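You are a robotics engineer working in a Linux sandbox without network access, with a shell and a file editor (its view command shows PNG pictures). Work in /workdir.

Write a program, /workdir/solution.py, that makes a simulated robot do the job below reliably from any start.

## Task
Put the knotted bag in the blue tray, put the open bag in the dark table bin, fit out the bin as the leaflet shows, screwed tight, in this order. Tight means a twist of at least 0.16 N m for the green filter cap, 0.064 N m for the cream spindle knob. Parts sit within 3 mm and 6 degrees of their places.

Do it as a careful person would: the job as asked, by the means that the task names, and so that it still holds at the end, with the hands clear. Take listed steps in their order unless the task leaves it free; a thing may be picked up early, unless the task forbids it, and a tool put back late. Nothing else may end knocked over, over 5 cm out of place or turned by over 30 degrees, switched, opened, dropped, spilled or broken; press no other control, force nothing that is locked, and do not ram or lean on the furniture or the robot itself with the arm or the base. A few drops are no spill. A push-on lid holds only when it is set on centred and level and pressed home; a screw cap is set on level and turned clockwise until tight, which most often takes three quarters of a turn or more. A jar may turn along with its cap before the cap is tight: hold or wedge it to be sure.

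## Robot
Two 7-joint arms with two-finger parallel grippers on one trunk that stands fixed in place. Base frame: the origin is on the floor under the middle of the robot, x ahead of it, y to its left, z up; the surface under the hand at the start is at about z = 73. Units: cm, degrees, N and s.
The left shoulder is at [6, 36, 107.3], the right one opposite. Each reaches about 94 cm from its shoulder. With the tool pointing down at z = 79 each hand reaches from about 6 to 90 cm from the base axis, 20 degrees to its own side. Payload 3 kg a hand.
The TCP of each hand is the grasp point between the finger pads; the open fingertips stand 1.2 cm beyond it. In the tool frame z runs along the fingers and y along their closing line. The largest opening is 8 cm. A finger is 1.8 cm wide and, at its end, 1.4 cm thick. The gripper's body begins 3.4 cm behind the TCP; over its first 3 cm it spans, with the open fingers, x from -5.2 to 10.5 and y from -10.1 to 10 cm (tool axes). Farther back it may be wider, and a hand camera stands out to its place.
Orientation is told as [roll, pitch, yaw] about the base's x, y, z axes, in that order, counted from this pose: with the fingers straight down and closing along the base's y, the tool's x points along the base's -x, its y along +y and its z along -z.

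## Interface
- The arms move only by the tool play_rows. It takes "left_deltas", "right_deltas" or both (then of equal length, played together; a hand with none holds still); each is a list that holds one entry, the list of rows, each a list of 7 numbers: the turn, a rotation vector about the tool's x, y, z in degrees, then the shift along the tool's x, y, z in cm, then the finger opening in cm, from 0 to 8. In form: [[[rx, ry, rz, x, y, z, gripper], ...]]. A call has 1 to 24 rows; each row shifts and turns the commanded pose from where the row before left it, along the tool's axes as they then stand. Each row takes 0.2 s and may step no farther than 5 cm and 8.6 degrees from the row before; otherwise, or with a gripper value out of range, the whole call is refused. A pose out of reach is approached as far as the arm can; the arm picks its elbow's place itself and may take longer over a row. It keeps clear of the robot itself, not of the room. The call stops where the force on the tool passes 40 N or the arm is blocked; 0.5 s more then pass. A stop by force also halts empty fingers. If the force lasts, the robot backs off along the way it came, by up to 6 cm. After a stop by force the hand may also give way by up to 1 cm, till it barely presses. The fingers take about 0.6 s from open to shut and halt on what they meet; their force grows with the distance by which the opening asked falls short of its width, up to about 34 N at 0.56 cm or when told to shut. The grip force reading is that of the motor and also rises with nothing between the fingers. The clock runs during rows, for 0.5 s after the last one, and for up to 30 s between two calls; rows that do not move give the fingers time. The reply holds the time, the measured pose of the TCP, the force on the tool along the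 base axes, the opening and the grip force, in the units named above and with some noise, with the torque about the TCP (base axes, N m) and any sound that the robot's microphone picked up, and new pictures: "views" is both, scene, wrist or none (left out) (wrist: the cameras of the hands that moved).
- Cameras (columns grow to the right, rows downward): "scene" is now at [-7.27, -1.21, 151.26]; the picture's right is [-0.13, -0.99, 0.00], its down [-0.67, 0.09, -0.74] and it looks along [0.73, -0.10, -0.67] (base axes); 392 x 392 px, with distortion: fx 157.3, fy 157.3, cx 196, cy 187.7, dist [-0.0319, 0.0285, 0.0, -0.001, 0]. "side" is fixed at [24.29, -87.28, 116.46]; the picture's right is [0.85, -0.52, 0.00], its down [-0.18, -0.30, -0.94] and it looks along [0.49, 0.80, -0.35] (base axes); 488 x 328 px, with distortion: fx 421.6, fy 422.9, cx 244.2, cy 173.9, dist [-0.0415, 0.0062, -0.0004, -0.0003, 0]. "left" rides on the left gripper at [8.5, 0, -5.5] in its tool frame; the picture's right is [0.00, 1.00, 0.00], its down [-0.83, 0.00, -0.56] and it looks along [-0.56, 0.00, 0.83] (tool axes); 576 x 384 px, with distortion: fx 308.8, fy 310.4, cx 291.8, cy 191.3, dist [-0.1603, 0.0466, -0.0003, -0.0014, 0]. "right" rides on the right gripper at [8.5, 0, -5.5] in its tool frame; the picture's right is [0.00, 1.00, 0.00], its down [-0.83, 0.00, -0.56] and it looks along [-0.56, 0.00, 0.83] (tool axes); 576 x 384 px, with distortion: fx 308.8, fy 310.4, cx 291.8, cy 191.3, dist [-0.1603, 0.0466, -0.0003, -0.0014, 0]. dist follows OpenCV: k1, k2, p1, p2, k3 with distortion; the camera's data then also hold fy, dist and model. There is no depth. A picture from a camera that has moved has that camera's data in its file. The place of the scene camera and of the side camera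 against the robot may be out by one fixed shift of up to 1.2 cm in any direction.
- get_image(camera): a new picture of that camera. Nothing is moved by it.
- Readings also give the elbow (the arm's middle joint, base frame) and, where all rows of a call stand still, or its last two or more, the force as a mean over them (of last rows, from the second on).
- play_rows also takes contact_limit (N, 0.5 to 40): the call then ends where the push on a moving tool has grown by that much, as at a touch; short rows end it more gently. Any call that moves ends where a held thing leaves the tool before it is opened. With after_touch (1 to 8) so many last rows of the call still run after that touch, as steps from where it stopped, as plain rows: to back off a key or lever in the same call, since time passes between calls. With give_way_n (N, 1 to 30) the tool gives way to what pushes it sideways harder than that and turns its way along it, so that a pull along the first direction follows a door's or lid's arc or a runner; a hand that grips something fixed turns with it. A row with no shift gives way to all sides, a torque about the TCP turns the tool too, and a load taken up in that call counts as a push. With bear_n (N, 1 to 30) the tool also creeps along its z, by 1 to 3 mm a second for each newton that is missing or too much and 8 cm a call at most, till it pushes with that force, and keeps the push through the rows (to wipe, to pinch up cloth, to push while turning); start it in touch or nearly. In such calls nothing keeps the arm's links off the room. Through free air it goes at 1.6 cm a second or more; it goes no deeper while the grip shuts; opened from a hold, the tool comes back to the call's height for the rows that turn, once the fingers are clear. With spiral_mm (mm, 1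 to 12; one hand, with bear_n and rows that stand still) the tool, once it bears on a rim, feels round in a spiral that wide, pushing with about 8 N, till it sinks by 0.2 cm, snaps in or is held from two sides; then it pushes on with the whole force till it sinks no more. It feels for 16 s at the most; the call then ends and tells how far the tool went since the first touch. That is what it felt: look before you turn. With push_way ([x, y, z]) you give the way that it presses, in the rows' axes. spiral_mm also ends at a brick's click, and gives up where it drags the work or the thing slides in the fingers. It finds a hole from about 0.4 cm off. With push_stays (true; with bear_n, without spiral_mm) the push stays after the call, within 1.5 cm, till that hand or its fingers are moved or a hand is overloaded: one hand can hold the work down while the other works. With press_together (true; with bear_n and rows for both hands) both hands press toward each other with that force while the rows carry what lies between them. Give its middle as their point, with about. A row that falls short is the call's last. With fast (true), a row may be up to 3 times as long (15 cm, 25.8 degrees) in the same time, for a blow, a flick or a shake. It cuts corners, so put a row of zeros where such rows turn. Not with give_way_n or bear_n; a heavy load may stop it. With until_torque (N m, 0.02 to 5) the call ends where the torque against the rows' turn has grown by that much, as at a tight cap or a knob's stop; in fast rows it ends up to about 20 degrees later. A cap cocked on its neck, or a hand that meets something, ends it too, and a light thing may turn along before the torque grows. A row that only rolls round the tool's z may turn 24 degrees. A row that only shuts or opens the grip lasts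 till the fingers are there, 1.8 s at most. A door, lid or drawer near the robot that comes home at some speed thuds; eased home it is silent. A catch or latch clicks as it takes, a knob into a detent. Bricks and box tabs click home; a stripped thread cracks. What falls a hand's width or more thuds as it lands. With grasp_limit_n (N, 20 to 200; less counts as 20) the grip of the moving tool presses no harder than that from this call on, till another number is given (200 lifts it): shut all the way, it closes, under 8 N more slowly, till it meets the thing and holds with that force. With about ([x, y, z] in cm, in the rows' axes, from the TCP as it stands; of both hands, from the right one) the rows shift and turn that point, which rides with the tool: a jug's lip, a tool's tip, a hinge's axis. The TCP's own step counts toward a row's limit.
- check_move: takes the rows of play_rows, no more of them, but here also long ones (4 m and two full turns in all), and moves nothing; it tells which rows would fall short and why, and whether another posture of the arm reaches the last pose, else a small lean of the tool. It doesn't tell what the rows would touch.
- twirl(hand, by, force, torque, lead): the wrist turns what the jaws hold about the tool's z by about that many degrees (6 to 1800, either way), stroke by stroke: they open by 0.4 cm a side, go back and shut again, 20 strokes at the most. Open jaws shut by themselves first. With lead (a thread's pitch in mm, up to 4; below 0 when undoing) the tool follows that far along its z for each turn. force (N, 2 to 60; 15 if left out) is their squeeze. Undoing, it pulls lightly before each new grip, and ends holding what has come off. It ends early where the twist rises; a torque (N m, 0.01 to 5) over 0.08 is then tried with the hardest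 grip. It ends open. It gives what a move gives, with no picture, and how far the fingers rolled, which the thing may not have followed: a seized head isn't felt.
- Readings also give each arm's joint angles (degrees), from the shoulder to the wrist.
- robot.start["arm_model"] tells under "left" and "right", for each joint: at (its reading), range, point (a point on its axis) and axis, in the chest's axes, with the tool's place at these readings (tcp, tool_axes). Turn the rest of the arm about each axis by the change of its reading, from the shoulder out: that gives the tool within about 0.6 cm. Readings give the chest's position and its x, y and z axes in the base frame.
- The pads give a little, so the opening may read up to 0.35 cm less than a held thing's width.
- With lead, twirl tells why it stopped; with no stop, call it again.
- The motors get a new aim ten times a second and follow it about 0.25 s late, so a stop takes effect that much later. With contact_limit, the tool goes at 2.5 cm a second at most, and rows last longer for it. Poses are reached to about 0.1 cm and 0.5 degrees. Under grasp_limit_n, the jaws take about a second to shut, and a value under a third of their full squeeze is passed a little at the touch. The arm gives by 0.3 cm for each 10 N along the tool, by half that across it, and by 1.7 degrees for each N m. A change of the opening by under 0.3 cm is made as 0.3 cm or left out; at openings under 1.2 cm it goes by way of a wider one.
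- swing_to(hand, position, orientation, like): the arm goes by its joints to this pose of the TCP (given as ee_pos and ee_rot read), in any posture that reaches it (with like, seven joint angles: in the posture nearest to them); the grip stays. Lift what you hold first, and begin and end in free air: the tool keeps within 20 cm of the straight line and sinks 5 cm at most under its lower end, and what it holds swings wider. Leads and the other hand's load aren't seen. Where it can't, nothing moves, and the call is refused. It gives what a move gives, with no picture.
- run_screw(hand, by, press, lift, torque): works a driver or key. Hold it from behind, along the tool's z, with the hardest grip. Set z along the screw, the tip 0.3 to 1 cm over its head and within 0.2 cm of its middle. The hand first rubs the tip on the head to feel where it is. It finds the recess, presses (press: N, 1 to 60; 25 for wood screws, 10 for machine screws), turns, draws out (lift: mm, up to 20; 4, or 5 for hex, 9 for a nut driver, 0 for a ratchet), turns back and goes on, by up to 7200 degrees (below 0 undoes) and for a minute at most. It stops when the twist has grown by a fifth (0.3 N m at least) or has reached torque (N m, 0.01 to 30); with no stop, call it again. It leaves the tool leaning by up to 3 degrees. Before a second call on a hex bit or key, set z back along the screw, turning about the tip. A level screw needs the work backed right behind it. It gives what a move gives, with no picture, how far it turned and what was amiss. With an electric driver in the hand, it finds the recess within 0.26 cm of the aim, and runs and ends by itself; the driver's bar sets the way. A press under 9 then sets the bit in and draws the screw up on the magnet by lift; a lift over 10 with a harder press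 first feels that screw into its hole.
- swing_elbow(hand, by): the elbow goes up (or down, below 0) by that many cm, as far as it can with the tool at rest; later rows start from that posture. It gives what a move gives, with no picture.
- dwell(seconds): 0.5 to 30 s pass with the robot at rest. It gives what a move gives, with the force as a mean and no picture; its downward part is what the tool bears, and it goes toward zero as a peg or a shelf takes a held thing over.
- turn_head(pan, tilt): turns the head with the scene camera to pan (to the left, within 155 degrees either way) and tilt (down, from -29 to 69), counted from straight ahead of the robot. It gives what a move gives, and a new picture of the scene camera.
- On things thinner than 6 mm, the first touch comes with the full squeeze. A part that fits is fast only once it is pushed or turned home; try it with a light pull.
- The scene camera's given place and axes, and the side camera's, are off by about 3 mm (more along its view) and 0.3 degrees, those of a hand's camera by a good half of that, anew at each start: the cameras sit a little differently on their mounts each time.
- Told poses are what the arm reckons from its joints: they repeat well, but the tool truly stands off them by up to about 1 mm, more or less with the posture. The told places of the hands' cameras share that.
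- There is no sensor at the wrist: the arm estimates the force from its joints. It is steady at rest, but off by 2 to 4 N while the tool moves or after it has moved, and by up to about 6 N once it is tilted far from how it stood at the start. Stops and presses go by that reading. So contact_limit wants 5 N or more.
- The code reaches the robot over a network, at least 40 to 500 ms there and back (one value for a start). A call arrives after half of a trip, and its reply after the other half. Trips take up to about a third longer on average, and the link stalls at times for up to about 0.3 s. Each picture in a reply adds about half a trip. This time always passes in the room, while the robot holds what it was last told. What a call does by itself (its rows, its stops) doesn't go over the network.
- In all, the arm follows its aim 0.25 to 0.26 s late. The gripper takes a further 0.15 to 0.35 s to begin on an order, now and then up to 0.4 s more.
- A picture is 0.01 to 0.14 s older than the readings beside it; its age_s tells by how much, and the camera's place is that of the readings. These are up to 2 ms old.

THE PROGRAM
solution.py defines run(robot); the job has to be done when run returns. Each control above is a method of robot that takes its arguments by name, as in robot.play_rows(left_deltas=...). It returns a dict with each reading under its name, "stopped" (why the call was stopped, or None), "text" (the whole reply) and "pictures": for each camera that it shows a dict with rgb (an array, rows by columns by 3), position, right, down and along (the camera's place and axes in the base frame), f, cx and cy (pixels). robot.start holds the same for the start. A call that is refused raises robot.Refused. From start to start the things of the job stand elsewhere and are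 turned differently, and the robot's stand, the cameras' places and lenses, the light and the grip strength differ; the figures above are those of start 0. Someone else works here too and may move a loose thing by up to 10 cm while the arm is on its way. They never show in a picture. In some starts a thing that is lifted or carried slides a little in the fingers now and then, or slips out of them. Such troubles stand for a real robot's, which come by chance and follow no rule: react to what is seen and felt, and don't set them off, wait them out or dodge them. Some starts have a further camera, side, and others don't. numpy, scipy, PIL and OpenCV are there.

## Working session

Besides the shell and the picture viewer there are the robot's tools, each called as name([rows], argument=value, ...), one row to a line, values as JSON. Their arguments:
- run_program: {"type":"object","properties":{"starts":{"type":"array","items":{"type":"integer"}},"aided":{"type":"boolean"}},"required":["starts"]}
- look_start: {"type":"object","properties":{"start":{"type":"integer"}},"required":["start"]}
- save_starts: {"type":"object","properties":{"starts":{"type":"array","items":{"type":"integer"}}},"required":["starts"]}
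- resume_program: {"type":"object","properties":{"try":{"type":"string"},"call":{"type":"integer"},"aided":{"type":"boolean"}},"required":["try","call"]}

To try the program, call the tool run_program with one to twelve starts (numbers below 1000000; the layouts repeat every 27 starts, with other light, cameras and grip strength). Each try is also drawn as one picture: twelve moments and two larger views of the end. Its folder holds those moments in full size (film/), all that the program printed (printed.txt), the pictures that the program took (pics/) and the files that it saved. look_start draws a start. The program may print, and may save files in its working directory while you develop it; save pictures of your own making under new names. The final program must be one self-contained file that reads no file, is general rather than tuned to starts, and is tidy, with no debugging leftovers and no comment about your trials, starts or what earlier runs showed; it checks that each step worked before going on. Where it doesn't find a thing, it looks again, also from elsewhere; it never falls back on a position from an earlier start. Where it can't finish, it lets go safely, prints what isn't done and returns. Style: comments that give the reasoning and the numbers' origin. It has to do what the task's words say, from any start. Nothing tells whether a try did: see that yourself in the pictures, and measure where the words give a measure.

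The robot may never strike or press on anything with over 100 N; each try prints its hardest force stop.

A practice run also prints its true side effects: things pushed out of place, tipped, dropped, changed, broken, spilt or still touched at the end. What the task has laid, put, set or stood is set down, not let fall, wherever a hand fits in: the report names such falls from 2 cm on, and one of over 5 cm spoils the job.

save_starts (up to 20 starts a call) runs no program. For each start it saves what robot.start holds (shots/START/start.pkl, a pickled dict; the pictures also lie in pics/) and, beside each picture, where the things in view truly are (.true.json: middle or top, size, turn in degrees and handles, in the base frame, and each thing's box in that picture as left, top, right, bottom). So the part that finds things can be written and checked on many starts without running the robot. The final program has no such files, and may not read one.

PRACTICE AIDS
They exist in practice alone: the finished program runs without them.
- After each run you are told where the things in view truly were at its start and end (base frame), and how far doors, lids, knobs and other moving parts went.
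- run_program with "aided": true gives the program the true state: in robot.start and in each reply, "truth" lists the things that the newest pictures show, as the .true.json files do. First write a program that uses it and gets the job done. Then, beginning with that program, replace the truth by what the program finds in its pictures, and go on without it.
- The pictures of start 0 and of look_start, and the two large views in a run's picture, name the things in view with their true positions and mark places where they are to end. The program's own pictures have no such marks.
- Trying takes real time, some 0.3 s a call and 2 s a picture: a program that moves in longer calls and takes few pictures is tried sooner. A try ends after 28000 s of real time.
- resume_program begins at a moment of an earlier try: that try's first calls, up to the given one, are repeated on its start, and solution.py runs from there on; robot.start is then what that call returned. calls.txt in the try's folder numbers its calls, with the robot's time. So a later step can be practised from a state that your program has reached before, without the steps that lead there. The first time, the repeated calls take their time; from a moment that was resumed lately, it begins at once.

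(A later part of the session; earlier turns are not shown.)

```bash
cd /workdir && cat src/00_head.py src/10_motion.py src/20_things.py
```

```text
"""Change the bag of a table bin and fit the bin out as its leaflet shows.

Order of work: knotted bag into the tray, open bag into the bin, then the leaflet's steps: rim
ring, lid, charcoal filter, filter cap (screwed), two bag rolls, two spindle knobs (screwed),
brush and scent bottle.

Every thing has a small model (outline and colours). It is found by colour in pictures of the
hand cameras and pinned down by fitting the model's edges. The same models are the obstacles
from which each grip, each carrying height and each screwing stroke is chosen.

Units are cm, degrees, N and N m; places are in the robot's base frame unless said otherwise.
"""

import collections
import copy
import functools
import itertools

import cv2
import numpy as np
from scipy.ndimage import grey_opening, maximum_filter
from scipy.spatial.transform import Rotation

# ------------------------------------------------------------------ the arms

TOOL_DOWN = np.diag([-1.0, 1.0, -1.0])      # the tool's axes at roll = pitch = yaw = 0
UP = np.array([0.0, 0.0, 1.0])
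WRIST_BACK, WRIST_ASIDE = 20.7, 8.8         # wrist centre from the TCP (arm_model)
REACH = 71.1                                # shoulder to wrist centre; the straight arm gives 71.9
CAMERA_MOUNT = np.array([8.5, 0.0, -5.5])   # a hand camera's nominal place in the tool's frame
LINK_RADIUS = 5.5
GIVE = 0.047                                # cm that the arm yields for each N of a push down
ROWS_PER_CALL = 24


class Trouble(Exception):
    """A step went wrong; it may be tried anew after a fresh look."""


def unit(v):
    return v / (np.linalg.norm(v, axis=-1, keepdims=True) + 1e-12)


def square_to(axis, v):
    """The direction nearest to v that is square to the axis."""
    return unit(v - axis * (v * axis).sum(axis=-1, keepdims=True))


def turn(axis, degrees):
    return Rotation.from_rotvec(np.asarray(axis) * degrees, degrees=True).as_matrix()


def tool_axes(yaw, pitch=0.0, roll=0.0):
    """Below zero, pitch leans the hand back to its camera's side, about the closing line."""
    angles = np.stack(np.broadcast_arrays(roll, pitch, yaw), axis=-1)
    return Rotation.from_euler("xyz", angles, degrees=True).as_matrix() @ TOOL_DOWN


def swing(a, b):
    """The shortest rotation that takes direction a to direction b."""
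    normal = np.cross(a, b) + [0.0, 1e-9, 0.0]      # the small part settles the way where they are opposed
    size = np.linalg.norm(normal)
    return turn(normal / size, np.degrees(np.arctan2(size, np.dot(a, b))))


def angle_between(a, b):
    return np.degrees(Rotation.from_matrix(a.T @ b).magnitude())


class Arm:
    """One arm: its readings, and moves to poses in the base frame."""

    def __init__(self, robot, side):
        self.robot, self.side = robot, side
        self.outward = 1.0 if side == "left" else -1.0
        start = robot.start
        self.shoulder = np.add(start["chest position"], start["arm_model"][side]["point"][0])
        self.opening = min(8.0, start[side + "_gripper_width"])
        self.held = None            # the part in the fingers,
        self.held_pos = None        # its foot and
        self.held_axis = None       # its axis, in the tool's frame
        self.held_width = 0.0       # the jaws read less than this only if it is gone
        self.mount = CAMERA_MOUNT
        self.board_hue = np.zeros(2)    # as its camera renders it
        self._read(start)

    def _read(self, reply):
        roll, pitch, yaw = reply[self.side + "_ee_rot"]
        self.axes = tool_axes(yaw, pitch, roll)
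        self.pos = np.array(reply[self.side + "_ee_pos"], float)
        self.force = np.array(reply[self.side + "_ft_force"], float)
        self.torque = np.array(reply[self.side + "_wrist_torque"], float)
        self.width = reply[self.side + "_gripper_width"]
        self.stopped = reply["stopped"]
        self.picture = reply.get("pictures", {}).get(self.side)

    def angles(self, axes):
        """Yaw, pitch and roll, the yaw counted within the turn that the last joint allows."""
        roll, pitch, yaw = Rotation.from_matrix(axes @ TOOL_DOWN).as_euler("xyz", degrees=True)
        middle = -60.0 * self.outward
        return np.array([(yaw - middle + 180.0) % 360.0 - 180.0 + middle, pitch, roll])

    def posture(self, pos, axes, swayed=False):
        """For one pose or many: wrist centre, the way from it up the forearm, the last joint's angle.

        The elbow is straight up or, if swayed, leans aside as the hand does; the arm picks a place between.
        """
        along = axes[..., 2]
        elbow = [0.0, 0.1 * self.outward, 0.0] - along if swayed else UP
        top = pos - WRIST_BACK * along
        forearm = unit(self.shoulder - top)
        for _ in range(2):
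            aside = square_to(along, forearm)
            wrist = top + WRIST_ASIDE * aside
            span = np.linalg.norm(self.shoulder - wrist, axis=-1, keepdims=True)
            line = (self.shoulder - wrist) / span
            # Triangle of upper arm (32.7) and forearm (39.3), whose roll axis is 12 degrees steeper.
            rise = np.arccos(np.clip((span ** 2 + 39.3 ** 2 - 32.7 ** 2) / (2 * span * 39.3), -1, 1)) + 0.21
            forearm = np.cos(rise) * line + np.sin(rise) * square_to(line, elbow)
        x, y, _ = np.einsum("...i,...ij->j...", aside, axes)
        joint = np.degrees(np.arctan2(self.outward * y, x))
        return wrist, forearm, (joint + 225.0) % 360.0 - 225.0

    def spare_reach(self, pos, axes):
        """How far the arm, or its wrist, is from being stretched (cm); below 0 where it can't take the pose."""
        wrist, forearm, joint = self.posture(pos, axes)
        in_range = (-190.0 < joint) & (joint < 100.0)       # the last joint's, less 19 degrees at each end
        bend = WRIST_BACK * ((forearm * axes[..., 2]).sum(axis=-1) + 0.96)      # a straight wrist would flip over
        return np.where(in_range, np.minimum(REACH - np.linalg.norm(self.shoulder - wrist, axis=-1), bend), -1.0)

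    def path(self, start, goal, step):
        """Poses on the straight line from start to goal, one for each row."""
        a, b = self.angles(start[1]), self.angles(goal[1])
        count = int(max(1, np.ceil(np.linalg.norm(goal[0] - start[0]) / step), np.ceil(np.abs(b - a).sum() / 7.5)))
        return [(start[0] + (goal[0] - start[0]) * k / count, tool_axes(*(a + (b - a) * k / count)))
                for k in range(1, count + 1)]

    def drawn_in(self, pos, axes):
        """The pose, shifted toward the shoulder as far as it is out of reach."""
        inward = self.shoulder - self.posture(pos, axes)[0]
        return pos + unit(inward * [1, 1, 0]) * max(np.linalg.norm(inward) - REACH, 0.0), axes

    def play(self, poses, **options):
        """Step through poses, counted from the measured one. True if no call was stopped."""
        pos, axes, rows = self.pos, self.axes, []
        for new_pos, new_axes in poses:
            spin = Rotation.from_matrix(axes.T @ new_axes).as_rotvec(degrees=True)
            rows.append([float(v) for v in (*spin, *((new_pos - pos) @ axes), self.opening)])
            pos, axes = new_pos, new_axes
        for first in range(0, len(rows), ROWS_PER_CALL):
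            chunk = {self.side + "_deltas": [rows[first:first + ROWS_PER_CALL]]}
            try:
                self._read(self.robot.play_rows(**chunk, **options))
            except self.robot.Refused as refusal:
                raise Trouble(f"a move was refused ({refusal})") from refusal
            if self.held and (self.width < self.held_width or "left the tool" in (self.stopped or "")):
                lost, self.held = self.held, None
                raise Trouble(f"the {lost.name} left the fingers")
            if self.stopped:
                return False
        return True

    def move(self, *goals, step=3.0):
        """Go through free air by way of the goals. The arm lags by a row, so it gets one at each corner."""
        poses = [(self.pos, self.axes)]
        for goal in goals:
            poses += self.path(poses[-1], goal, step) + [goal]
        if not self.play([self.drawn_in(*pose) for pose in poses[1:-2]] + poses[-1:]):
            raise Trouble(f"the {self.side} hand was stopped on its way ({self.stopped})")
        if np.linalg.norm(self.pos - poses[-1][0]) > 0.5:
            self.settle(*poses[-1], within=0.3)

    def settle(self, pos, axes, within=0.04):
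        """Joint friction leaves about 1 mm; asking again for what is missing works that off."""
        for _ in range(5):
            there = np.linalg.norm((pos - self.pos) * [1, 1, 0.4]) < within and angle_between(self.axes, axes) < 0.5
            resisted = self.force @ unit(pos - self.pos) < -9.0
            if there or resisted or not self.play(self.path((self.pos, self.axes), (pos, axes), 2.0)):
                break
        if np.linalg.norm(pos - self.pos) > 0.5:
            raise Trouble(f"the {self.side} hand does not get to its place")

    def feel(self, shift, limit=6.0, step=0.25):
        """Shift slowly until something is touched. True if it was."""
        poses = self.path((self.pos, self.axes), (self.pos + shift, self.axes), step)
        return not self.play(poses, contact_limit=limit)

    def shift(self, shift, step=1.0):
        return self.play(self.path((self.pos, self.axes), (self.pos + shift, self.axes), step))

    def jaws(self, opening, squeeze=200):
        self.opening = float(opening)
        self.play([(self.pos, self.axes)], grasp_limit_n=squeeze)

    def close_on(self, part, widths, squeeze=200):
        self.jaws(0.0, squeeze)
        if not widths[0] < self.width < widths[1]:
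            raise Trouble(f"the jaws closed to {self.width:.1f} cm on the {part.name}")
        self.held, self.held_width = part, widths[0]

    def look(self):
        self.play([(self.pos, self.axes)], views="wrist")
        return View(self.picture, self)

    def links(self, pos, axes):
        """Middles of balls of LINK_RADIUS that cover the wrist and the forearm, which bulges inward."""
        balls = [pos - WRIST_BACK * axes[..., 2]]
        for swayed in (False, True):
            wrist, forearm, _ = self.posture(pos, axes, swayed)
            inward = self.outward * unit(np.cross(forearm, axes[..., 2]))
            balls += [wrist + bulge * inward + up * forearm
                      for bulge, up in ((0, 0), (3.7, 0), (7.5, 0), (7.5, 8), (3.7, 16), (0, 24))]
        return np.stack(balls, axis=-2)

    @property
    def load(self):
        """The held part, where it is now."""
        return self.held.placed(self.pos + self.axes @ self.held_pos, swing(UP, self.axes @ self.held_axis))

    def pose_for(self, foot, yaw):
        """The tool's pose that has the held part upright with its foot at that point."""
        axes = tool_axes(yaw)
        axes = swing(axes @ self.held_axis, UP) @ axes
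        return foot - axes @ self.held_pos, axes


@functools.lru_cache(maxsize=None)
def hand_points(opening):
    """Points on the hand's lower surface in the tool's frame: (fingers, the rest).

    The sizes are those of the robot's description and of pictures of one hand taken by the other.
    """
    fingers = [(x, side * (opening / 2 + y), z) for side in (-1, 1) for x in (-0.95, 0.0, 0.95)
               for y, z in ((0.0, 1.2), (1.4, 1.2), (1.4, -0.6), (2.0, -1.4), (2.6, -2.2))]
    body = [(x * half_x, y, z) for z, half_x, half_y in ((-3.4, 2.0, 9.8), (-4.8, 2.3, 10.3), (-7.0, 2.7, 10.4),
                                                         (-10.3, 3.2, 10.4))
            for x in (-1, 0, 1) for y in np.linspace(-half_y, half_y, 15)]
    back_box = [(x, y, z) for x in (-3.3, -5.3) for y in (-1.6, 0.0, 1.6) for z in (-4.6, -5.8, -7.0, -8.3)]
    camera = [(x, y, z) for x, z in ((4.0, -8.6), (5.7, -7.8), (7.3, -6.4), (8.4, -5.6), (9.5, -4.9), (10.9, -7.0))
              for y in (-1.4, 0.0, 1.4)]
    flange = [(4.6 * np.cos(a), 4.6 * np.sin(a), z) for z in (-10.5, -14.0, -18.0)
              for a in np.linspace(0, 2 * np.pi, 12, endpoint=False)]
    handle = [(-d, side * d, -11.0) for d in (5.0, 7.2) for side in (-1, 1)]
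    return np.array(fingers), np.array(body + back_box + camera + flange + handle)


# ---------------------------------------------------------------- the things

TABLE_Z = 73.0
BOARD_Z = TABLE_Z + 0.9     # the work board is 9 mm thick
WORK_X, WORK_Y = (48.0, 94.0), (-62.0, 62.0)    # the part of the table that the hands reach
FREE_X, FREE_Y = (-12.5, 12.5), (-40.0, 31.0)   # the board as counted from the bin, less 5 cm at its edges

# Ranges of log brightness, log(green / red) and log(green / blue), each less that of the beige
# board in the same picture, which takes out exposure and colour cast. Measured on the parts.
COLOURS = {
    "green": ((-1.5, 0.7), (0.26, 0.8), (0.45, 1.3)),
    "fir": ((-1.5, -0.1), (0.5, 1.1), (0.3, 0.7)),
    "lime": ((-0.9, 0.6), (0.11, 0.21), (0.22, 0.62)),
    "cream": ((0.08, 0.9), (0.015, 0.06), (-0.09, -0.03)),
    "pale": ((-0.5, 0.6), (-0.01, 0.12), (-0.11, 0.05)),
    "dark": ((-2.5, -0.3), (0.01, 0.1), (-0.23, -0.08)),
    "black": ((-3.5, -0.6), (-0.03, 0.2), (-0.23, 0.15)),
    "blue": ((-0.8, 0.6), (0.24, 0.39), (-0.36, -0.21)),
    "teal": ((-1.4, 0.4), (0.42, 1.2), (-0.16, -0.01)),
    "wood": ((-0.9, 0.4), (-0.25, -0.1), (0.1, 0.31)),
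    "straw": ((-1.2, -0.2), (-0.12, -0.01), (0.08, 0.27)),
}


class Kind:
    """The shape of a thing, and how it is held.

    outline: (radius, height, colour of the next stretch) from the middle of the foot outward,
        up and over the top; the thing is this line turned about its axis.
    extras:  more such outlines, each with its place on the thing.
    slab:    half length, half width, height and colour of a rectangular base.
    grip:    height above the foot at which the lowest corner of the fingertips is to be.
    grip_radius: for things taken by their wall, the wall's distance from the axis.
    widths:  the least and the most that the jaws read when they hold it.
    holds:   more places to grip it once it has fallen over, as height and widths.
    """

    def __init__(self, name, outline, extras=(), slab=None, grip=0.0, grip_radius=0.0, widths=(0.0, 0.0), holds=()):
        self.name, self.slab = name, slab
        self.grip, self.grip_radius, self.widths = grip, grip_radius, widths
        self.pieces = [((0.0, 0.0), outline)] + list(extras)
        self.radius = max(point[0] for point in outline)
        self.height = max(point[1] for point in outline)
        self.holds = [(min(grip + 1.0, self.height - 0.9), widths), *holds]
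        self.colour = [point[2] for point in outline if point[2] != "pale"][-1]
        self.faces = [np.array(column) for column in zip(*itertools.chain(*self.stretches()))][:4]
        self.paint, self.surround = self._colour_samples()
        self.hull = np.vstack([lathe(point, np.linspace(0, 2 * np.pi, 8 + 3 * int(point[0]), endpoint=False))
                               for point in outline])

    def stretches(self):
< truncated 66 characters >nds, its outward normal, its colour."""
        for place, outline in self.pieces:
            yield [(np.array([*place, 0.0]), np.array(a[:2], float), np.array(b[:2], float),
                    unit(np.array([b[1] - a[1], a[0] - b[0]], float)), a[2]) for a, b in zip(outline, outline[1:])]

    def _colour_samples(self):
        """Points on the surface with their normal, area and colour; and points just off each corner
        of the outline with the normals of the two faces that meet there."""
        paint, surround = [], []
        round_about = np.linspace(0, 2 * np.pi, 8, endpoint=False)
        for piece in itertools.islice(self.stretches(), 1):
            for place, a, b, normal, colour in piece:
                length = np.linalg.norm(b - a)
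                for share in ((0.25, 0.75) if length > 1.4 else (0.5,)):
                    middle = a + share * (b - a)
                    for point, facing in zip(lathe(middle, round_about + share), lathe(normal, round_about + share)):
                        paint.append((place + point, facing, middle[0] * min(length, max(1.4, length / 2)), colour))
            for (place, _, b, before, _), (_, _, _, after, _) in zip(piece, piece[1:]):
                if before[0] * after[1] - before[1] * after[0] > 0.3 and before[0] + after[0] > 0 and not self.slab:
                    off = b + (0.5 + 0.1 * self.radius) * unit(before + after)
                    surround += zip(place + lathe(off, round_about), lathe(before, round_about),
                                    lathe(after, round_about))
        if self.slab:
            half_x, half_y, top, colour, middle = self.slab
            for x, y in itertools.product(np.linspace(-0.9, 0.9, 5), repeat=2):
                point = np.array([middle[0] + x * half_x, middle[1] + y * half_y, top])
                paint.append((point, UP, half_x * half_y / 6, colour))
                if max(abs(x), abs(y)) > 0.8:
                    surround.append((point + 2.4 * np.array([x, y, 0]), UP, -UP))
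        return [np.array(column) for column in zip(*paint)], [np.array(column) for column in zip(*surround)]

    def hides(self, points, eye, swell=-0.03):
        """Which points have a face of the thing, moved out by swell, between them and eye (in its frame)."""
        place, a, b, normal = self.faces
        start, way = points[..., None, :] - place, unit(eye - points)[..., None, :]
        # Each face is a cone: outward * radius + upward * height = level. Solve for the line of sight.
        (outward, upward), level = normal.T, (normal * a).sum(axis=1) + swell
        rest, fall = level - upward * start[..., 2], upward * way[..., 2]
        square = outward ** 2 * (way[..., :2] ** 2).sum(axis=-1) - fall ** 2 + 1e-12
        half = outward ** 2 * (start[..., :2] * way[..., :2]).sum(axis=-1) + rest * fall
        root = np.sqrt(np.maximum(half ** 2 - square * (outward ** 2 * (start[..., :2] ** 2).sum(axis=-1) - rest ** 2), 0))
        # Of the two crossings, this is the one where the face looks toward the eye.
        distance = (np.sign(outward) * root - half) / square
        met = start + distance[..., None] * way
        flat = np.stack([np.hypot(met[..., 0], met[..., 1]), met[..., 2]], axis=-1)
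        length = np.linalg.norm(b - a, axis=1)
        along = ((flat - (a + b) / 2) * (b - a)).sum(axis=-1) / length
        on_face = (np.abs((flat * normal).sum(axis=-1) - level) < 1e-3) & (np.abs(along) < length / 2 + max(swell, 0))
        between = (distance > 0.15) & (distance < np.linalg.norm(eye - points, axis=-1, keepdims=True))
        return (on_face & between).any(axis=-1)

    def edges(self, eye):
        """Points and directions of the edges that show from eye, all in the thing's own frame."""
        points, directions = [], []
        for piece in self.stretches():
            seen_from = eye - piece[0][0]
            bearing, away = np.arctan2(seen_from[1], seen_from[0]), np.hypot(*seen_from[:2])
            for (place, _, b, before, colour), (_, _, _, after, next_colour) in zip(piece, piece[1:]):
                angles = bearing + np.linspace(0, 2 * np.pi, int(12 + 14 * b[0]), endpoint=False)
                rim = lathe(b, angles)
                sight = unit(seen_from - rim)
                one, other = ((lathe(normal, angles) * sight).sum(1) for normal in (before, after))
                shows = one * other < 0
                if colour != next_colour or before @ after < 0.5:
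                    shows |= (one > 0) & (other > 0)
                points.append(place + rim[shows])
                directions.append(lathe((1.0, 0.0), angles + np.pi / 2)[shows])
            for place, a, b, normal, _ in piece:
                # A wall shows as two lines, where the line of sight grazes it.
                cosine = (normal @ a - normal[1] * seen_from[2]) / (normal[0] * away + 1e-9)
                count = int(np.linalg.norm(b - a) / 0.3)
                if abs(cosine) < 1 and normal[0] > 0 and count:
                    for angle in bearing + np.array([[-1.0], [1.0]]) * np.arccos(cosine):
                        low, high = lathe(a, angle), lathe(b, angle)
                        points.append(place + low + (np.arange(count)[:, None] + 0.5) / count * (high - low))
                        directions.append(np.repeat(unit(high - low), count, axis=0))
        if self.slab:
            half_x, half_y, top, _, middle = self.slab
            corners = np.array([(middle[0] + x * half_x, middle[1] + y * half_y, top)
                                for x, y in ((-1, -1), (1, -1), (1, 1), (-1, 1), (-1, -1))])
            for a, b in zip(corners, corners[1:]):
                points.append(a + np.linspace(0.1, 0.9, 25)[:, None] * (b - a))
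                directions.append(np.tile(unit(b - a), (25, 1)))
        return np.vstack(points), np.vstack(directions)


def lathe(point, angles):
    """A (radius, height) pair turned about the z axis by each of the angles."""
    return np.stack([point[0] * np.cos(angles), point[0] * np.sin(angles), np.full(len(angles), point[1])], axis=1)


def socket(inner, top):
    return [(inner + 0.31, 1.5, "dark"), (inner + 0.31, top, "dark"), (inner, top, "dark"), (inner, 1.5, "dark")]


# All sizes were measured in close pictures of the parts. The bin's frame has its origin under
# the middle of the drum; its y axis points from the sockets to the drum.
SPINDLES = ((-3.3, -10.2), (3.3, -10.2))
BRUSH_SOCKET, BOTTLE_SOCKET = (-3.3, -15.5), (3.3, -15.5)
SPINDLE = [(0.37, 1.8, "pale"), (0.37, 8.0, "pale"), (0.3, 8.1, "pale"), (0.3, 9.4, "pale"), (0, 9.4, "pale")]

BIN = Kind("bin", [(5.8, 1.5, "black"), (6.55, 14.6, "dark"), (6.3, 14.6, "black"), (5.55, 1.6, "black"),
                   (0, 1.6, "dark")],
           extras=[(BRUSH_SOCKET, socket(2.04, 3.0)), (BOTTLE_SOCKET, socket(1.64, 3.82)),
                   (SPINDLES[0], SPINDLE), (SPINDLES[1], SPINDLE)],
           slab=(7.2, 13.0, 1.35, "dark", (0.0, -5.5)))
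TRAY = Kind("tray", [(5.0, 0.4, "blue"), (0, 0.4, "blue")], slab=(6.45, 6.45, 3.45, "blue", (0.0, 0.0)))
KNOTTED_BAG = Kind("knotted bag", [(0, 0, "green"), (3.4, 0, "green"), (4.6, 3.0, "green"), (4.6, 7.5, "green"),
                                   (3.3, 10.0, "green"), (0.9, 12.4, "green"), (1.9, 16.5, "green"),
                                   (0, 16.5, "green")], grip=13.0, widths=(1.0, 3.2))
OPEN_BAG = Kind("open bag", [(0, 0, "green"), (4.0, 0, "green"), (5.0, 10.9, "green"), (4.95, 10.9, "green"),
                             (4.0, 0.5, "pale"), (2.6, 0.3, "green"), (0, 0.3, "green")],
                grip=9.15, grip_radius=4.9, widths=(0.06, 0.7))
RING = Kind("rim ring", [(5.58, 0, "lime"), (6.15, 0, "lime"), (6.15, 0.8, "lime"), (6.91, 0.8, "lime"),
                         (6.91, 1.9, "lime"), (6.76, 2.2, "lime"), (5.63, 2.2, "lime"), (5.58, 0, "lime"),
                         (6.15, 0, "lime")], grip=0.7, grip_radius=6.23, widths=(1.1, 1.8))
LID = Kind("lid", [(5.4, 0.7, "pale"), (6.7, 0.7, "pale"), (6.69, 1.08, "cream"), (1.93, 1.67, "pale"),
                   (1.93, 3.6, "cream"), (1.58, 3.6, "pale"), (1.58, 2.6, "pale")], grip=2.1, widths=(3.5, 4.1))
FILTER = Kind("filter", [(0, 0, "dark"), (1.4, 0, "dark"), (1.5, 0.13, "dark"), (1.5, 2.02, "dark"),
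                         (1.4, 2.2, "dark"), (0, 2.2, "dark")], grip=1.1, widths=(2.6, 3.2))
CAP = Kind("filter cap", [(0, 2.3, "black"), (2.04, 2.3, "black"), (2.04, 0, "lime"), (2.46, 0.03, "lime"),
                          (2.45, 2.66, "lime"), (0, 2.7, "lime")], grip=0.8, widths=(4.5, 5.2))
ROLL = Kind("bag roll", [(0.47, 0, "green"), (1.75, 0.05, "green"), (1.76, 1.58, "fir"), (1.77, 1.96, "pale"),
                         (1.77, 4.23, "fir"), (1.76, 4.6, "green"), (1.75, 6.15, "green"), (0.47, 6.2, "green"),
                         (0.47, 5.9, "green")],
            grip=4.4, widths=(3.1, 3.7), holds=[(3.1, (3.1, 3.7)), (0.9, (3.1, 3.7))])
KNOB = Kind("spindle knob", [(0, 0, "pale"), (0.89, 0, "pale"), (0.9, 0.5, "pale"), (1.37, 0.51, "pale"),
                             (1.38, 1.62, "cream"), (1.08, 1.9, "cream"), (0, 1.9, "cream")],
            grip=0.45, widths=(2.4, 3.0))
BRUSH = Kind("brush", [(0, 0, "straw"), (1.85, 0, "straw"), (1.8, 2.0, "wood"), (1.95, 2.5, "wood"),
                       (1.93, 3.2, "wood"), (1.54, 3.6, "wood"), (0.87, 4.0, "wood"), (0.87, 5.2, "wood"),
                       (1.42, 5.85, "wood"), (1.43, 7.05, "wood"), (1.24, 7.36, "wood"), (0.63, 7.7, "wood"),
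                       (0, 7.72, "wood")], grip=5.4, widths=(2.4, 3.1), holds=[(2.6, (3.4, 4.1))])
BOTTLE = Kind("scent bottle", [(0, 0, "pale"), (1.43, 0, "pale"), (1.59, 0.25, "pale"), (1.59, 6.55, "pale"),
                               (0.8, 7.5, "pale"), (1.07, 7.71, "teal"), (1.08, 9.6, "teal"), (0.94, 9.8, "teal"),
                               (0, 9.8, "teal")],
              grip=7.8, widths=(1.7, 2.3), holds=[(5.5, (2.8, 3.4)), (3.4, (2.8, 3.4)), (1.3, (2.8, 3.4))])
BAGS = (KNOTTED_BAG, OPEN_BAG)
REVERSIBLE = (FILTER, ROLL)     # the same at both ends

# length: degrees from the start of the thread to its end; lead: cm for each turn; twist: what the
# task calls tight. The lid turns along under its cap at about 0.018 N m for each N that presses
# it down, so 25 N hold it against well over twice that twist. The knob is squeezed lightly: then
# the pads slip at about 0.4 N m, which spares its thread.
Thread = collections.namedtuple("Thread", "length lead twist press squeeze")
THREADS = {CAP: Thread(530.0, 0.3, 0.16, 25.0, 200), KNOB: Thread(2140.0, 0.1, 0.064, 7.0, 20)}


class Thing:
    """A thing of the job: where the middle of its foot is, how it is turned, and where it belongs.

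    seat is the place for its foot in the frame of its host.
    """

    def __init__(self, kind, host=None, seat=None):
        self.kind, self.name = kind, kind.name
        self.host, self.seat = host, seat
        self.pos, self.axes = None, np.eye(3)       # no place while it is in a hand or lost
        self.last_seen = None       # its middle when a grip on it was last planned
        self.rests_on = None        # the thing that it stands in or on, if any
        self.turned = 0.0           # how far it has been screwed on
        self.askew = kind is RING   # it may lean: the ring can lie over the board's edge, and so can what fell

    def placed(self, pos, axes):
        """A double of the thing at another pose."""
        double = copy.copy(self)
        double.pos, double.axes = pos, axes
        return double

    @property
    def seated(self):
        return self.host is not None and self.rests_on is self.host

    @property
    def middle(self):
        return self.at(0, 0, self.kind.height / 2)

    @property
    def tilt(self):
        return np.degrees(np.arccos(np.clip(self.axes[2, 2], -1, 1)))

    @property
    def home(self):
        """Where its foot belongs; for a screwed part, at the depth that it has reached on the thread."""
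        thread = THREADS.get(self.kind)
        rest = thread.lead * max(thread.length - self.turned, 0) / 360 if thread else 0.0
        return self.host.at(*self.seat) + rest * UP

    @property
    def base(self):
        """The lowest thing of the stack that it is part of."""
        return self.rests_on.base if self.rests_on else self

    def rides_on(self, thing):
        return self.rests_on is not None and (self.rests_on is thing or self.rests_on.rides_on(thing))

    def at(self, x, y, z):
        return self.pos + self.axes @ np.array([x, y, z])

    def columns(self):
        """The room it takes, as upright columns: x, y, half length, half width, turn, corner radius, top."""
        columns, lean = [], np.sin(np.radians(self.tilt))
        for place, outline in self.kind.pieces:
            levels = [(r, z) for r, z, _ in outline if r > 0]
            if lean < 0.2:
                levels = [(r, z) for r, z in levels if not any(s >= r - 0.05 and (h - z) * self.axes[2, 2] > 0
                                                               for s, h in levels)]
            else:
                levels += [np.mean(pair, axis=0) for pair in zip(levels, levels[1:])]
            for radius, height in levels:
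                x, y, z = self.at(*place, height)
                columns.append((x, y, 0.0, 0.0, 0.0, radius, z + radius * lean))
        if self.kind.slab:
            half_x, half_y, top, _, middle = self.kind.slab
            x, y, z = self.at(*middle, top + 0.1)
            columns.append((x, y, half_x, half_y, np.arctan2(self.axes[1, 0], self.axes[0, 0]), 0.0, z))
        return columns


def aside_and_above(points, things):
    """For each point and each column of the things: how far the point is beside it, and above it."""
    board = (0.0, 0.0, 0.0, 0.0, 0.0, 999.0, BOARD_Z)
    columns = [board] + [column for thing in things for column in thing.columns()]
    x, y, half_x, half_y, angle, radius, top = np.array(columns, np.float32).T
    points = points.astype(np.float32)
    dx, dy = points[..., 0, None] - x, points[..., 1, None] - y
    along = np.abs(dx * np.cos(angle) + dy * np.sin(angle)) - half_x
    across = np.abs(dy * np.cos(angle) - dx * np.sin(angle)) - half_y
    aside = np.hypot(np.maximum(along, 0), np.maximum(across, 0)) + np.minimum(np.maximum(along, across), 0) - radius
    return aside, points[..., 2, None] - top


def floor_under(points, things, radius=0.0):
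    """The height of the highest of the things, or else of the board, within radius of each point."""
    aside, above = aside_and_above(points, things)
    return points[..., 2] - np.where(aside < radius, above, np.inf).min(axis=-1)


def gaps(points, things, board=False):
    """Each point's distance from the nearest of the things (or the board); below 0 inside one."""
    aside, above = aside_and_above(points, things)
    distance = np.hypot(np.maximum(aside, 0), np.maximum(above, 0)) + np.minimum(np.maximum(aside, above), 0)
    return distance[..., 0 if board else 1:].min(axis=-1, initial=np.inf)
```

```bash
cd /workdir && cat src/30_vision.py src/40_scene.py
```

```text
# -------------------------------------------------------------------- seeing

class View:
    """One picture of a hand camera, with the hand's pose at that moment."""

    def __init__(self, picture, arm):
        left, _, right = np.linalg.svd(np.array([picture["right"], picture["down"], picture["along"]], float))
        self.axes = (left @ right).T
        self.eye = arm.pos + arm.axes @ arm.mount
        self.focal = np.array([picture["f"], picture.get("fy", picture["f"])])
        self.centre = np.array([picture["cx"], picture["cy"]])
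        self.dist = np.asarray(picture.get("dist", np.zeros(5)), float)
        self.tool_pos, self.tool_axes, self.width = arm.pos, arm.axes, arm.width
        self.image = cv2.GaussianBlur(np.asarray(picture["rgb"], np.float32), (0, 0), 0.7)
        self.size = np.array(self.image.shape[1::-1])
        self.board_hue = arm.board_hue
        self.in_hand = []       # the held part, once it is known how it lies in the fingers
        self._likeness = {}

    def project(self, points):
        local = (points - self.eye) @ self.axes
        depth = np.maximum(local[..., 2], 1e-2)
        x, y = local[..., 0] / depth, local[..., 1] / depth
        r2 = np.minimum(x * x + y * y, 3.0)     # beyond the picture's corners the lens model means nothing
        k1, k2, p1, p2, k3 = self.dist
        radial = 1 + r2 * (k1 + r2 * (k2 + r2 * k3))
        bent = np.stack([x * radial + 2 * p1 * x * y + p2 * (r2 + 2 * x * x),
                         y * radial + p1 * (r2 + 2 * y * y) + 2 * p2 * x * y], axis=-1)
        return bent * self.focal + self.centre

    def in_frame(self, pixels):
        return ((pixels > 3) & (pixels < self.size - 4)).all(axis=-1)

    def behind_fingers(self, points):
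        local, eye = (points - self.tool_pos) @ self.tool_axes, (self.eye - self.tool_pos) @ self.tool_axes
        hidden = np.zeros(points.shape[:-1], bool)
        for x in (-0.9, -0.3, 0.3, 0.9):        # cuts through the 1.8 cm wide fingers
            share = (eye[0] - x) / np.maximum(eye[0] - local[..., 0], 1e-3)
            out = np.abs(eye[1] + share * (local[..., 1] - eye[1])) - self.width / 2
            z = eye[2] + share * (local[..., 2] - eye[2])
            hidden |= (share < 1.02) & (z < 1.1) & (out > -0.15) & (out < 1.6 + np.clip(-0.4 - z, 0, 1.3))
        return hidden

    def shows(self, points, blockers):
        """Which of the points are in the picture and hidden neither by a finger nor by a blocker."""
        visible = self.in_frame(self.project(points)) & ~self.behind_fingers(points)
        for thing in (*blockers, *self.in_hand):
            local = (points[visible] - thing.pos) @ thing.axes
            visible[visible] = ~thing.kind.hides(local, (self.eye - thing.pos) @ thing.axes, swell=0.08)
        return visible

    def sample(self, image, pixels):
        pixels = pixels.astype(np.float32)
        return cv2.remap(image, pixels[..., 0], pixels[..., 1], cv2.INTER_LINEAR, borderMode=cv2.BORDER_REPLICATE)

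    def tones(self):
        """Log brightness and the two log colour ratios, each less that of the board around there."""
        logs = np.log(cv2.GaussianBlur(self.image, (0, 0), 0.8) + 6.0)
        hues = np.float32(logs[..., 1:2] - logs[..., ::2] - self.board_hue)
        brightness, board = logs.mean(axis=2), np.float32(np.abs(hues).max(axis=2) < 0.02) + 1e-3
        level = cv2.GaussianBlur(board * brightness, (0, 0), 30) / cv2.GaussianBlur(board, (0, 0), 30)
        return np.dstack([brightness - level, hues])

    def likeness(self, colour):
        """For each pixel, 1 where it has that colour, falling to 0 outside the colour's ranges."""
        if colour not in self._likeness:
            low, high = np.array(COLOURS[colour], np.float32).T
            excess = np.maximum(np.maximum(low - self.tones, self.tones - high), 0) / np.float32([0.08, 0.02, 0.03])
            self._likeness[colour] = np.exp(-0.5 * (excess ** 2).sum(axis=2))
        return self._likeness[colour]

    def colour_match(self, kind, feet, axes, blockers=()):
        """For each of many places of a thing: how well its colours show there, less how much of
        them shows just around it; and the share of it that is in view."""
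        points, normals, areas, colours = kind.paint
        points = feet[:, None] + points @ axes.T
        # Pale and straw faces are much like the board, and the drum's black walls mirror it.
        weights = areas * np.where(np.isin(colours, ("pale", "straw", "black")), 0.1, 1.0)
        weights = weights * np.maximum((unit(self.eye - points) * (normals @ axes.T)).sum(axis=2) - 0.1, 0)
        if len(feet) == 1:
            weights[0, kind.hides(kind.paint[0], (self.eye - feet[0]) @ axes)] = 0
        seen, pixels = weights * self.shows(points, blockers), self.project(points)
        match = np.zeros_like(seen)
        for colour in set(colours):
            match[:, colours == colour] = self.sample(self.likeness(colour), pixels[:, colours == colour])
        score = (match * seen).sum(axis=1) / (seen.sum(axis=1) + 1e-6)

        points, before, after = kind.surround
        points = feet[:, None] + points @ axes.T
        sight = self.eye - points
        around = (sight * (before @ axes.T)).sum(axis=2) * (sight * (after @ axes.T)).sum(axis=2) < 0
        spill = self.sample(self.likeness(kind.colour), self.project(points))
        score -= 0.6 * (spill * around).sum(axis=1) / (around.sum(axis=1) + 1e-6)
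        return score, seen.sum(axis=1) / (weights.sum(axis=1) + 1e-6)

    def likely_places(self, kind, axes, feet):
        """Where on a grid of places for its foot the colours suggest such a thing, as (score, foot)."""
        own = kind.paint[0][kind.paint[3] == kind.colour]
        trial = sum(self.sample(self.likeness(kind.colour), self.project(feet + axes @ point))
                    for point in own[::len(own) // 5]) > 1.5
        scores = np.zeros(trial.shape)
        if trial.any():
            score, share = self.colour_match(kind, feet[trial], axes)
            scores[trial] = score * np.minimum(share / 0.6, 1)
        peaks = (scores == maximum_filter(scores, 7)) & (scores > 0.3)
        return list(zip(scores[peaks], feet[peaks]))

    def edge_profiles(self, points, directions, reach):
        """Pixels and normals of model edges, and the picture's contrast across each, in half pixels."""
        pixels = self.project(points)
        along = unit(self.project(points + 0.01 * directions) - pixels)
        normals = along[:, ::-1] * [-1, 1]
        across = pixels[:, None] + np.arange(-reach - 0.5, reach + 0.6, 0.5)[:, None] * normals[:, None]
        colours = sum(self.sample(self.image, across + k * along[:, None]) for k in (-1.2, 0, 1.2)) / 3
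        return pixels, normals, np.linalg.norm(colours[:, 2:] - colours[:, :-2], axis=2)


SHIFT_X, SHIFT_Y, SHIFT_Z, TURN_X, TURN_Y, TURN_Z = np.diag([1.0, 1.0, 1.0] + [np.pi / 180] * 3)


def fit_edges(views, edges_of, pos, axes, freedom, sweep=2):
    """Move a model (pos, axes) until its edges lie on those of the pictures.

    edges_of(view, pos, axes) gives the edges that show. Each row of freedom is a way in which the
    model may be off, as shift and turn, by about the most to be expected. The first sweep of
    them are tried all through on a grid, then all are refined by least squares.
    Returns the pose and the share of the model's edges that were found.
    """
    freedom = np.array(freedom)
    total, found = np.zeros(len(freedom)), 0.0
    for reach, span in ((None, 1.0), (None, 0.25), (3, 0), (2, 0), (2, 0)):
        slopes, profiles = [], []
        for view in views:
            points, directions = edges_of(view, pos, axes)
            if len(points) < 4:
                continue
            pixels, normals, profile = view.edge_profiles(points, directions, reach or 40)
            nudged = points + 0.01 * (freedom[:, None, :3] + np.cross(freedom[:, None, 3:], points - pos))
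            slopes.append(100 * ((view.project(nudged) - pixels) * normals).sum(axis=2).T)
            profiles.append(profile)
        if sum(map(len, slopes)) < 15:
            return pos, axes, 0.0
        slopes, profiles = np.vstack(slopes), np.vstack(profiles)
        rows, middle = np.arange(len(slopes)), profiles.shape[1] // 2
        if reach is None:
            counts = np.clip(span * np.abs(slopes[:, :sweep]).mean(axis=0), 2, 20 if sweep < 3 else 9).astype(int)
            grid = np.array(list(itertools.product(*(np.linspace(-span, span, 2 * n + 1) for n in counts))))
            strength = profiles / (profiles + 8.0)      # so that a few glaring edges don't outvote the rest
            mesh = np.linalg.norm(span * np.abs(slopes[:, :sweep]).mean(axis=0) / counts)
            strength = maximum_filter(strength, (1, int(2 * mesh) | 1))     # lest the grid step over an edge
            index = np.clip(np.rint(2 * grid @ slopes[:, :sweep].T).astype(int) + middle, 0, 2 * middle)
            step = np.zeros(len(freedom))
            step[:sweep] = grid[(strength[rows, index].mean(axis=1) - 0.01 * (grid ** 2).sum(axis=1)).argmax()]
        else:
            peak = np.clip(profiles.argmax(axis=1), 1, 2 * middle - 1)
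            before, top, after = (profiles[rows, peak + k] for k in (-1, 0, 1))
            clear = (top >= before) & (top >= after) & (top > 2.5)
            offset = (peak - middle + clear * 0.5 * (after - before) / np.maximum(2 * top - before - after, 1e-6)) / 2
            step = np.zeros(len(freedom))
            for _ in range(6):
                miss = offset - slopes @ step
                weights = clear * top / (top + 4.0) / (1 + (miss / (0.4 * reach)) ** 2) ** 2
                step = np.linalg.solve(slopes.T @ (slopes * weights[:, None]) + 4 * np.eye(len(step)),
                                       slopes.T @ (weights * offset) - 4 * total * (np.arange(len(step)) >= sweep))
            found = np.mean(clear & (np.abs(miss) < 1.0))
        total += step
        move = step @ freedom
        pos, axes = pos + move[:3], Rotation.from_rotvec(move[3:]).as_matrix() @ axes
    return pos, axes, found


def edges_of_kind(kind, blockers):
    """An edges_of for fit_edges: the edges of that kind of thing which neither it nor a blocker hides."""
    def edges_of(view, pos, axes):
        eye = (view.eye - pos) @ axes
        points, directions = kind.edges(eye)
        keep = ~kind.hides(points, eye)
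        points, directions = pos + points[keep] @ axes.T, directions[keep] @ axes.T
        keep = view.shows(points, blockers)
        return points[keep], directions[keep]
    return edges_of


def fit_load(arm, view):
    """How the held part lies in the fingers now: its foot and its axis in the tool's frame.

    Mostly it has slid straight down, if at all. It may also have slid along the pads or tipped about
    the closing line; but one picture of a half hidden part is easily misread, so that needs clear proof.
    """
    load, (x, y, _) = arm.load, arm.axes.T
    edges_of, start, along = edges_of_kind(load.kind, ()), load.pos - 0.6 * UP, np.r_[x, 0, 0, 0]
    sag, tip = (np.radians(1) * np.r_[np.cross(line, load.pos - arm.pos), line] for line in (x, y))
    foot, axes, found = fit_edges([view], edges_of, start, load.axes, [SHIFT_Z, 0.15 * along, tip, 0.5 * sag], sweep=1)
    if found < 0.5:
        rival = fit_edges([view], edges_of, start, load.axes, [SHIFT_Z, 0.8 * along, 12 * tip, 0.5 * sag], sweep=3)
        if rival[2] > max(found + 0.22, 0.5):
            foot, axes, found = rival
    if found < 0.4:
        return arm.held_pos, arm.held_axis
    if angle_between(axes, load.axes) > 4:
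        return (foot - arm.pos) @ arm.axes, axes[:, 2] @ arm.axes
    # Less of a tilt is noise. Sideways, up to 2 mm, this picture is no better than those before the grip.
    shift = load.placed(foot, axes).middle - load.middle
    shift[:2] -= 0.5 * np.clip(shift[:2], -0.2, 0.2)
    return arm.held_pos + shift @ arm.axes, arm.held_axis


def edges_of_fingertips(view, pos, axes):
    """The edges of the fingertips' faces toward the camera: black pad, white finger behind it."""
    points, directions = [], []
    lines = (((0.93, -0.45), (0.93, 0.8)), ((1.42, -0.45), (1.42, 0.8)), ((0.15, 0.91), (1.3, 0.91)),
             ((0.15, -0.55), (0.8, -0.55)))
    for side, (a, b) in itertools.product((-1, 1), lines):
        a, b = (np.array([0.9, side * (view.width / 2 + y), z]) for y, z in (a, b))
        points.append(np.linspace(a, b, 12))
        directions.append(np.tile(unit(b - a), (12, 1)))
    return pos + np.vstack(points) @ axes.T, np.vstack(directions) @ axes.T


def calibrate_camera(arm):
    """Learn how the camera sits on the hand, from the fingertips, and how it renders the board."""
    view = arm.look()
    freedom = [np.r_[view.axes[:, k] * most, 0, 0, 0] for k, most in enumerate((0.5, 0.5, 0.8))]
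    seems, _, found = fit_edges([view], edges_of_fingertips, arm.pos, arm.axes, freedom, sweep=3)
    arm.mount = arm.mount + (arm.pos - seems) @ arm.axes
    # The board's is the commonest colour in the middle of the table.
    middle = np.array([(x, y, BOARD_Z) for x in np.arange(60, 89, 1.5) for y in np.arange(-36, 37, 1.5)])
    hues = view.sample(view.tones, view.project(middle[view.shows(middle, ())])[None])[0, :, 1:]
    alike = np.abs(hues[:, None] - hues).max(axis=2) < 0.025
    arm.board_hue = arm.board_hue + np.median(hues[alike[alike.sum(axis=1).argmax()]], axis=0)
    return found


# ------------------------------------------------------------ what is where

Fit = collections.namedtuple("Fit", "merit pos axes edges")


class Scene:
    """All things of the job, and the ways to find them in pictures."""

    def __init__(self):
        self.bin, self.tray = Thing(BIN), Thing(TRAY)
        self.knotted_bag = Thing(KNOTTED_BAG, self.tray, (0, 0, 0.4))
        self.open_bag = Thing(OPEN_BAG, self.bin, (0, 0, 1.6))
        self.ring = Thing(RING, self.bin, (0, 0, 13.8))
        self.lid = Thing(LID, self.ring, (0, 0, 1.5))
        # In the order of the task and the leaflet; of two alike, the far one comes first.
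        self.parts = [self.knotted_bag, self.open_bag, self.ring, self.lid,
                      Thing(FILTER, self.lid, (0, 0, 2.6)), Thing(CAP, self.lid, (0, 0, 2.6)),
                      *(Thing(ROLL, self.bin, (*spindle, 1.6)) for spindle in SPINDLES[::-1]),
                      *(Thing(KNOB, self.bin, (*spindle, 8.03)) for spindle in SPINDLES[::-1]),
                      Thing(BRUSH, self.bin, (*BRUSH_SOCKET, 1.6)), Thing(BOTTLE, self.bin, (*BOTTLE_SOCKET, 1.6))]
        # In the order of search: the large ones first, since they hide and resemble the small ones.
        self.things = [self.bin, self.tray, *sorted(self.parts, key=lambda part: -part.kind.radius * part.kind.height)]

    def besides(self, *left_out):
        """The things whose place is known, but for these."""
        return [thing for thing in self.things if thing.pos is not None and thing not in left_out]

    def others_if(self, thing, pos, axes):
        """The other things as they would stand with this one at that pose: what rests on it goes along."""
        spin = axes @ thing.axes.T
        return [other.placed(pos + spin @ (other.pos - thing.pos), spin @ other.axes) if other.rides_on(thing)
                else other for other in self.besides(thing)]

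    def move(self, thing, pos, axes):
        """Give a thing a new pose. A stack moves as one."""
        if thing.seated and thing.kind not in BAGS:
            thing, pos, axes = thing.base, thing.base.pos + pos - thing.pos, thing.base.axes
        for other, moved in zip(self.besides(thing), self.others_if(thing, pos, axes)):
            other.pos, other.axes = moved.pos, moved.axes
        thing.pos, thing.axes = pos, axes

    def colour_score(self, thing, views, pos, axes):
        """How well the thing's colours show at that pose, and how much of it is in view."""
        others = self.others_if(thing, pos, axes)
        scores, shares = np.hstack([view.colour_match(thing.kind, pos[None], axes, others) for view in views])
        # The less of it shows, the nearer the score is to an undecided one.
        return (scores @ shares + 0.05) / (shares.sum() + 0.1), shares.max()

    def fit(self, thing, views, pos, axes, within, height=0.0, tilt=0.0):
        """The best pose near this one. A merit over 0 speaks for the thing being there."""
        freedom = [within * SHIFT_X, within * SHIFT_Y]
        middle = axes[:, 2] * thing.kind.height / 2
        about_middle = [np.r_[np.cross(middle, spin[3:]), spin[3:]] for spin in (TURN_X, TURN_Y, TURN_Z)]
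        if thing.kind.slab or abs(axes[2, 2]) < 0.7:
            freedom.append((6 if thing.kind.slab else 14) * within * about_middle[2])
        sweep = len(freedom)
        freedom += [height * SHIFT_Z] * (height > 0) + [tilt * spin for spin in about_middle[:2]] * (tilt > 0)
        edges_of = edges_of_kind(thing.kind, self.others_if(thing, pos, axes))
        pos, axes, found = fit_edges(views, edges_of, pos, axes, freedom, sweep)
        colour, _ = self.colour_score(thing, views, pos, axes)
        # Bags are creased, so few of their edges lie where the model has them.
        shape = found + 0.25 * (thing.kind in BAGS)
        return Fit(min(colour + shape - 1.0, 2 * (colour - 0.45), 3 * (shape - 0.35)), pos, axes, found)

    def leaning_fit(self, thing, views, pos, axes, within):
        """As fit, for a thing that may lean on another: it is tried with a lean to each side, and raised."""
        best, half = self.fit(thing, views, pos, axes, within, height=0.5, tilt=6.0), thing.kind.height / 2
        for _ in range(3):
            start, middle = best, thing.placed(best.pos, best.axes).middle
            for x, y, rise in ((6, 0, 0), (-6, 0, 0), (0, 6, 0), (0, -6, 0), (0, 0, 0.6), (0, 0, -0.6)):
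                lean = turn((x, y, 0), 1.0) @ start.axes
                fit = self.fit(thing, views, middle + rise * UP - half * lean[:, 2], lean, within, height=0.5, tilt=6.0)
                best = max(best, fit, key=lambda fit: fit.edges)
            if best.edges < start.edges + 0.04:
                break
        return best._replace(axes=swing(axes[:, 2], best.axes[:, 2]) @ axes)     # no spin about its own axis

    def best_fit(self, thing, views, pos, axes, within):
        """As fit, with the freedom that the thing has. The lean of a small one can't be told from one side."""
        if thing.askew and not thing.seated and thing.kind.radius + thing.kind.height > 6.0:
            return self.leaning_fit(thing, views, pos, axes, within)
        return self.fit(thing, views, pos, axes, within, height=0.15)

    def guesses(self, thing, views, fallen=False, near=None):
        """Poses at which the colours suggest the thing, the likeliest first.

        They are standing ones or, if it may have fallen, any at rest; all over the table or near a spot.
        """
        kind = thing.kind
        yaws = {BIN: range(-60, 61, 15), TRAY: range(-45, 45, 15)}.get(kind, [0])
        rests = [(turn(UP, yaw), kind.height / 2) for yaw in yaws]
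        if fallen and kind.height > 0.6 * kind.radius:
            rests += [(turn(UP, yaw) @ turn((0, 1, 0), 90), kind.radius)
                      for yaw in range(0, 180 if kind in REVERSIBLE else 360, 20)]
        if fallen and kind in (RING, LID, CAP, KNOB):
            rests.append((turn((0, 1, 0), 180), kind.height / 2))
        step = 1.0 if kind.radius > 3 else 0.5
        spans = (WORK_X, WORK_Y) if near is None else [(middle - 7.0, middle + 7.0) for middle in near[:2]]
        floor = np.dstack(np.meshgrid(*(np.arange(*span, step) for span in spans), [BOARD_Z]))
        others = [other for other in self.besides(thing) if not other.rides_on(thing)]
        if fallen:
            stack = [other for other in others if other.base is self.bin]
            others = [other for other in others if other not in stack]
            wide = [other for other in stack if other.kind.radius > 3]
            floor[..., 2] = grey_opening(floor_under(floor, wide), 3)      # nothing comes to rest on a spindle
        found = [(score, foot, axes) for axes, height in rests for view in views for score, foot
                 in view.likely_places(kind, axes, floor + height * UP - axes[:, 2] * kind.height / 2)]
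        scored, count = [], collections.Counter()
        for _, foot, axes in sorted(found, key=lambda guess: -guess[0]):
            middle = (foot + axes[:, 2] * kind.height / 2) * [1, 1, 0] + BOARD_Z * UP
            if (count[round(axes[2, 2])] < 30
                    and not any(axes is old[2] and np.linalg.norm(foot - old[1]) < 1.5 for old in scored)
                    and gaps(middle, others) > 0.5 * min(kind.radius, kind.height / 2)):
                count[round(axes[2, 2])] += 1
                scored.append((self.colour_score(thing, views, foot, axes)[0], foot, axes))
        return [(foot, axes) for score, foot, axes in sorted(scored, key=lambda guess: -guess[0]) if score > 0.3]

    def search(self, thing, views, to_beat=0.0):
        """Look all over the table for a thing that stands on it. False if it isn't seen."""
        fits = [self.best_fit(thing, views, *guess, 0.7 + 0.15 * thing.kind.radius)
                for guess in self.guesses(thing, views)[:3]]
        best = max(fits, key=lambda fit: fit.merit, default=None)
        if best is None or best.merit <= to_beat:
            return False
        thing.rests_on = None
        self.move(thing, best.pos, best.axes)
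        return True

    def make_out(self, part, views, near=None):
        """The ways in which a part may lie that has perhaps fallen, the likeliest first."""
        fits = collections.defaultdict(list)        # a few of each: upright, on its side, upside down
        for foot, axes in self.guesses(part, views, True, near):
            rest = round(axes[2, 2])
            if len(fits[rest]) < (6 if rest else 12):
                fits[rest] += [self.fit(part, views, foot + drop * UP, axes, 1.0, height=0.5, tilt=8.0)
                               for drop in (0.0, TABLE_Z - BOARD_Z)]      # on the board or beside it
        for alike in fits.values():
            best = max(alike, key=lambda fit: fit.merit)
            alike.append(self.leaning_fit(part, views, best.pos, best.axes, 1.0))
        return sorted(itertools.chain(*fits.values()), key=lambda fit: -fit.merit)

    def follow(self, thing, views, within=1.0, or_search=False):
        """Pin a thing down near where it was, or perhaps where it plainly is now. False if it isn't seen."""
        fit = self.best_fit(thing, views, thing.pos, thing.axes, within)
        merit = max(fit.merit, fit.edges - 0.6)     # where it was before, its edges alone are proof
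        if thing.kind.slab:
            merit = min(merit, 3 * (fit.edges - 0.48))      # moved along its side, it still fits in part
        if or_search and merit < 0.2 and not thing.rests_on and self.search(thing, views, max(fit.merit + 0.15, merit, 0.1)):
            return True
        if merit > -0.1:
            self.move(thing, fit.pos, fit.axes)
        return merit > -0.1

    def find_in_seat(self, part, views):
        """See whether a part is in its seat."""
        bag = part.kind in BAGS
        fit = self.fit(part, views, part.home, np.eye(3), 2.0 if bag else 0.5, height=0.5)
        if fit.merit < 0 or np.linalg.norm((fit.pos - part.home) * [1, 1, 0.6]) > (2.5 if bag else 0.5):
            return False
        part.pos, part.axes, part.rests_on = np.r_[fit.pos[:2], part.home[2]] if bag else part.home, np.eye(3), part.host
        return True

    def find_in_bin(self, views):
        """See whether the knotted bag stands in the drum: its tuft shows over the rim."""
        bag, pos = self.knotted_bag, self.bin.at(0, 0, 1.6)
        tuft = pos + UP * (bag.kind.height - 1.0)
        green = [view.sample(view.likeness("green"), view.project(tuft[None, None])) > 0.5
                 for view in views if view.shows(tuft[None], ())]
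        if green and np.mean(green) > 0.6:
            bag.pos, bag.axes, bag.rests_on = pos, np.eye(3), self.bin
            return True
        return False
```

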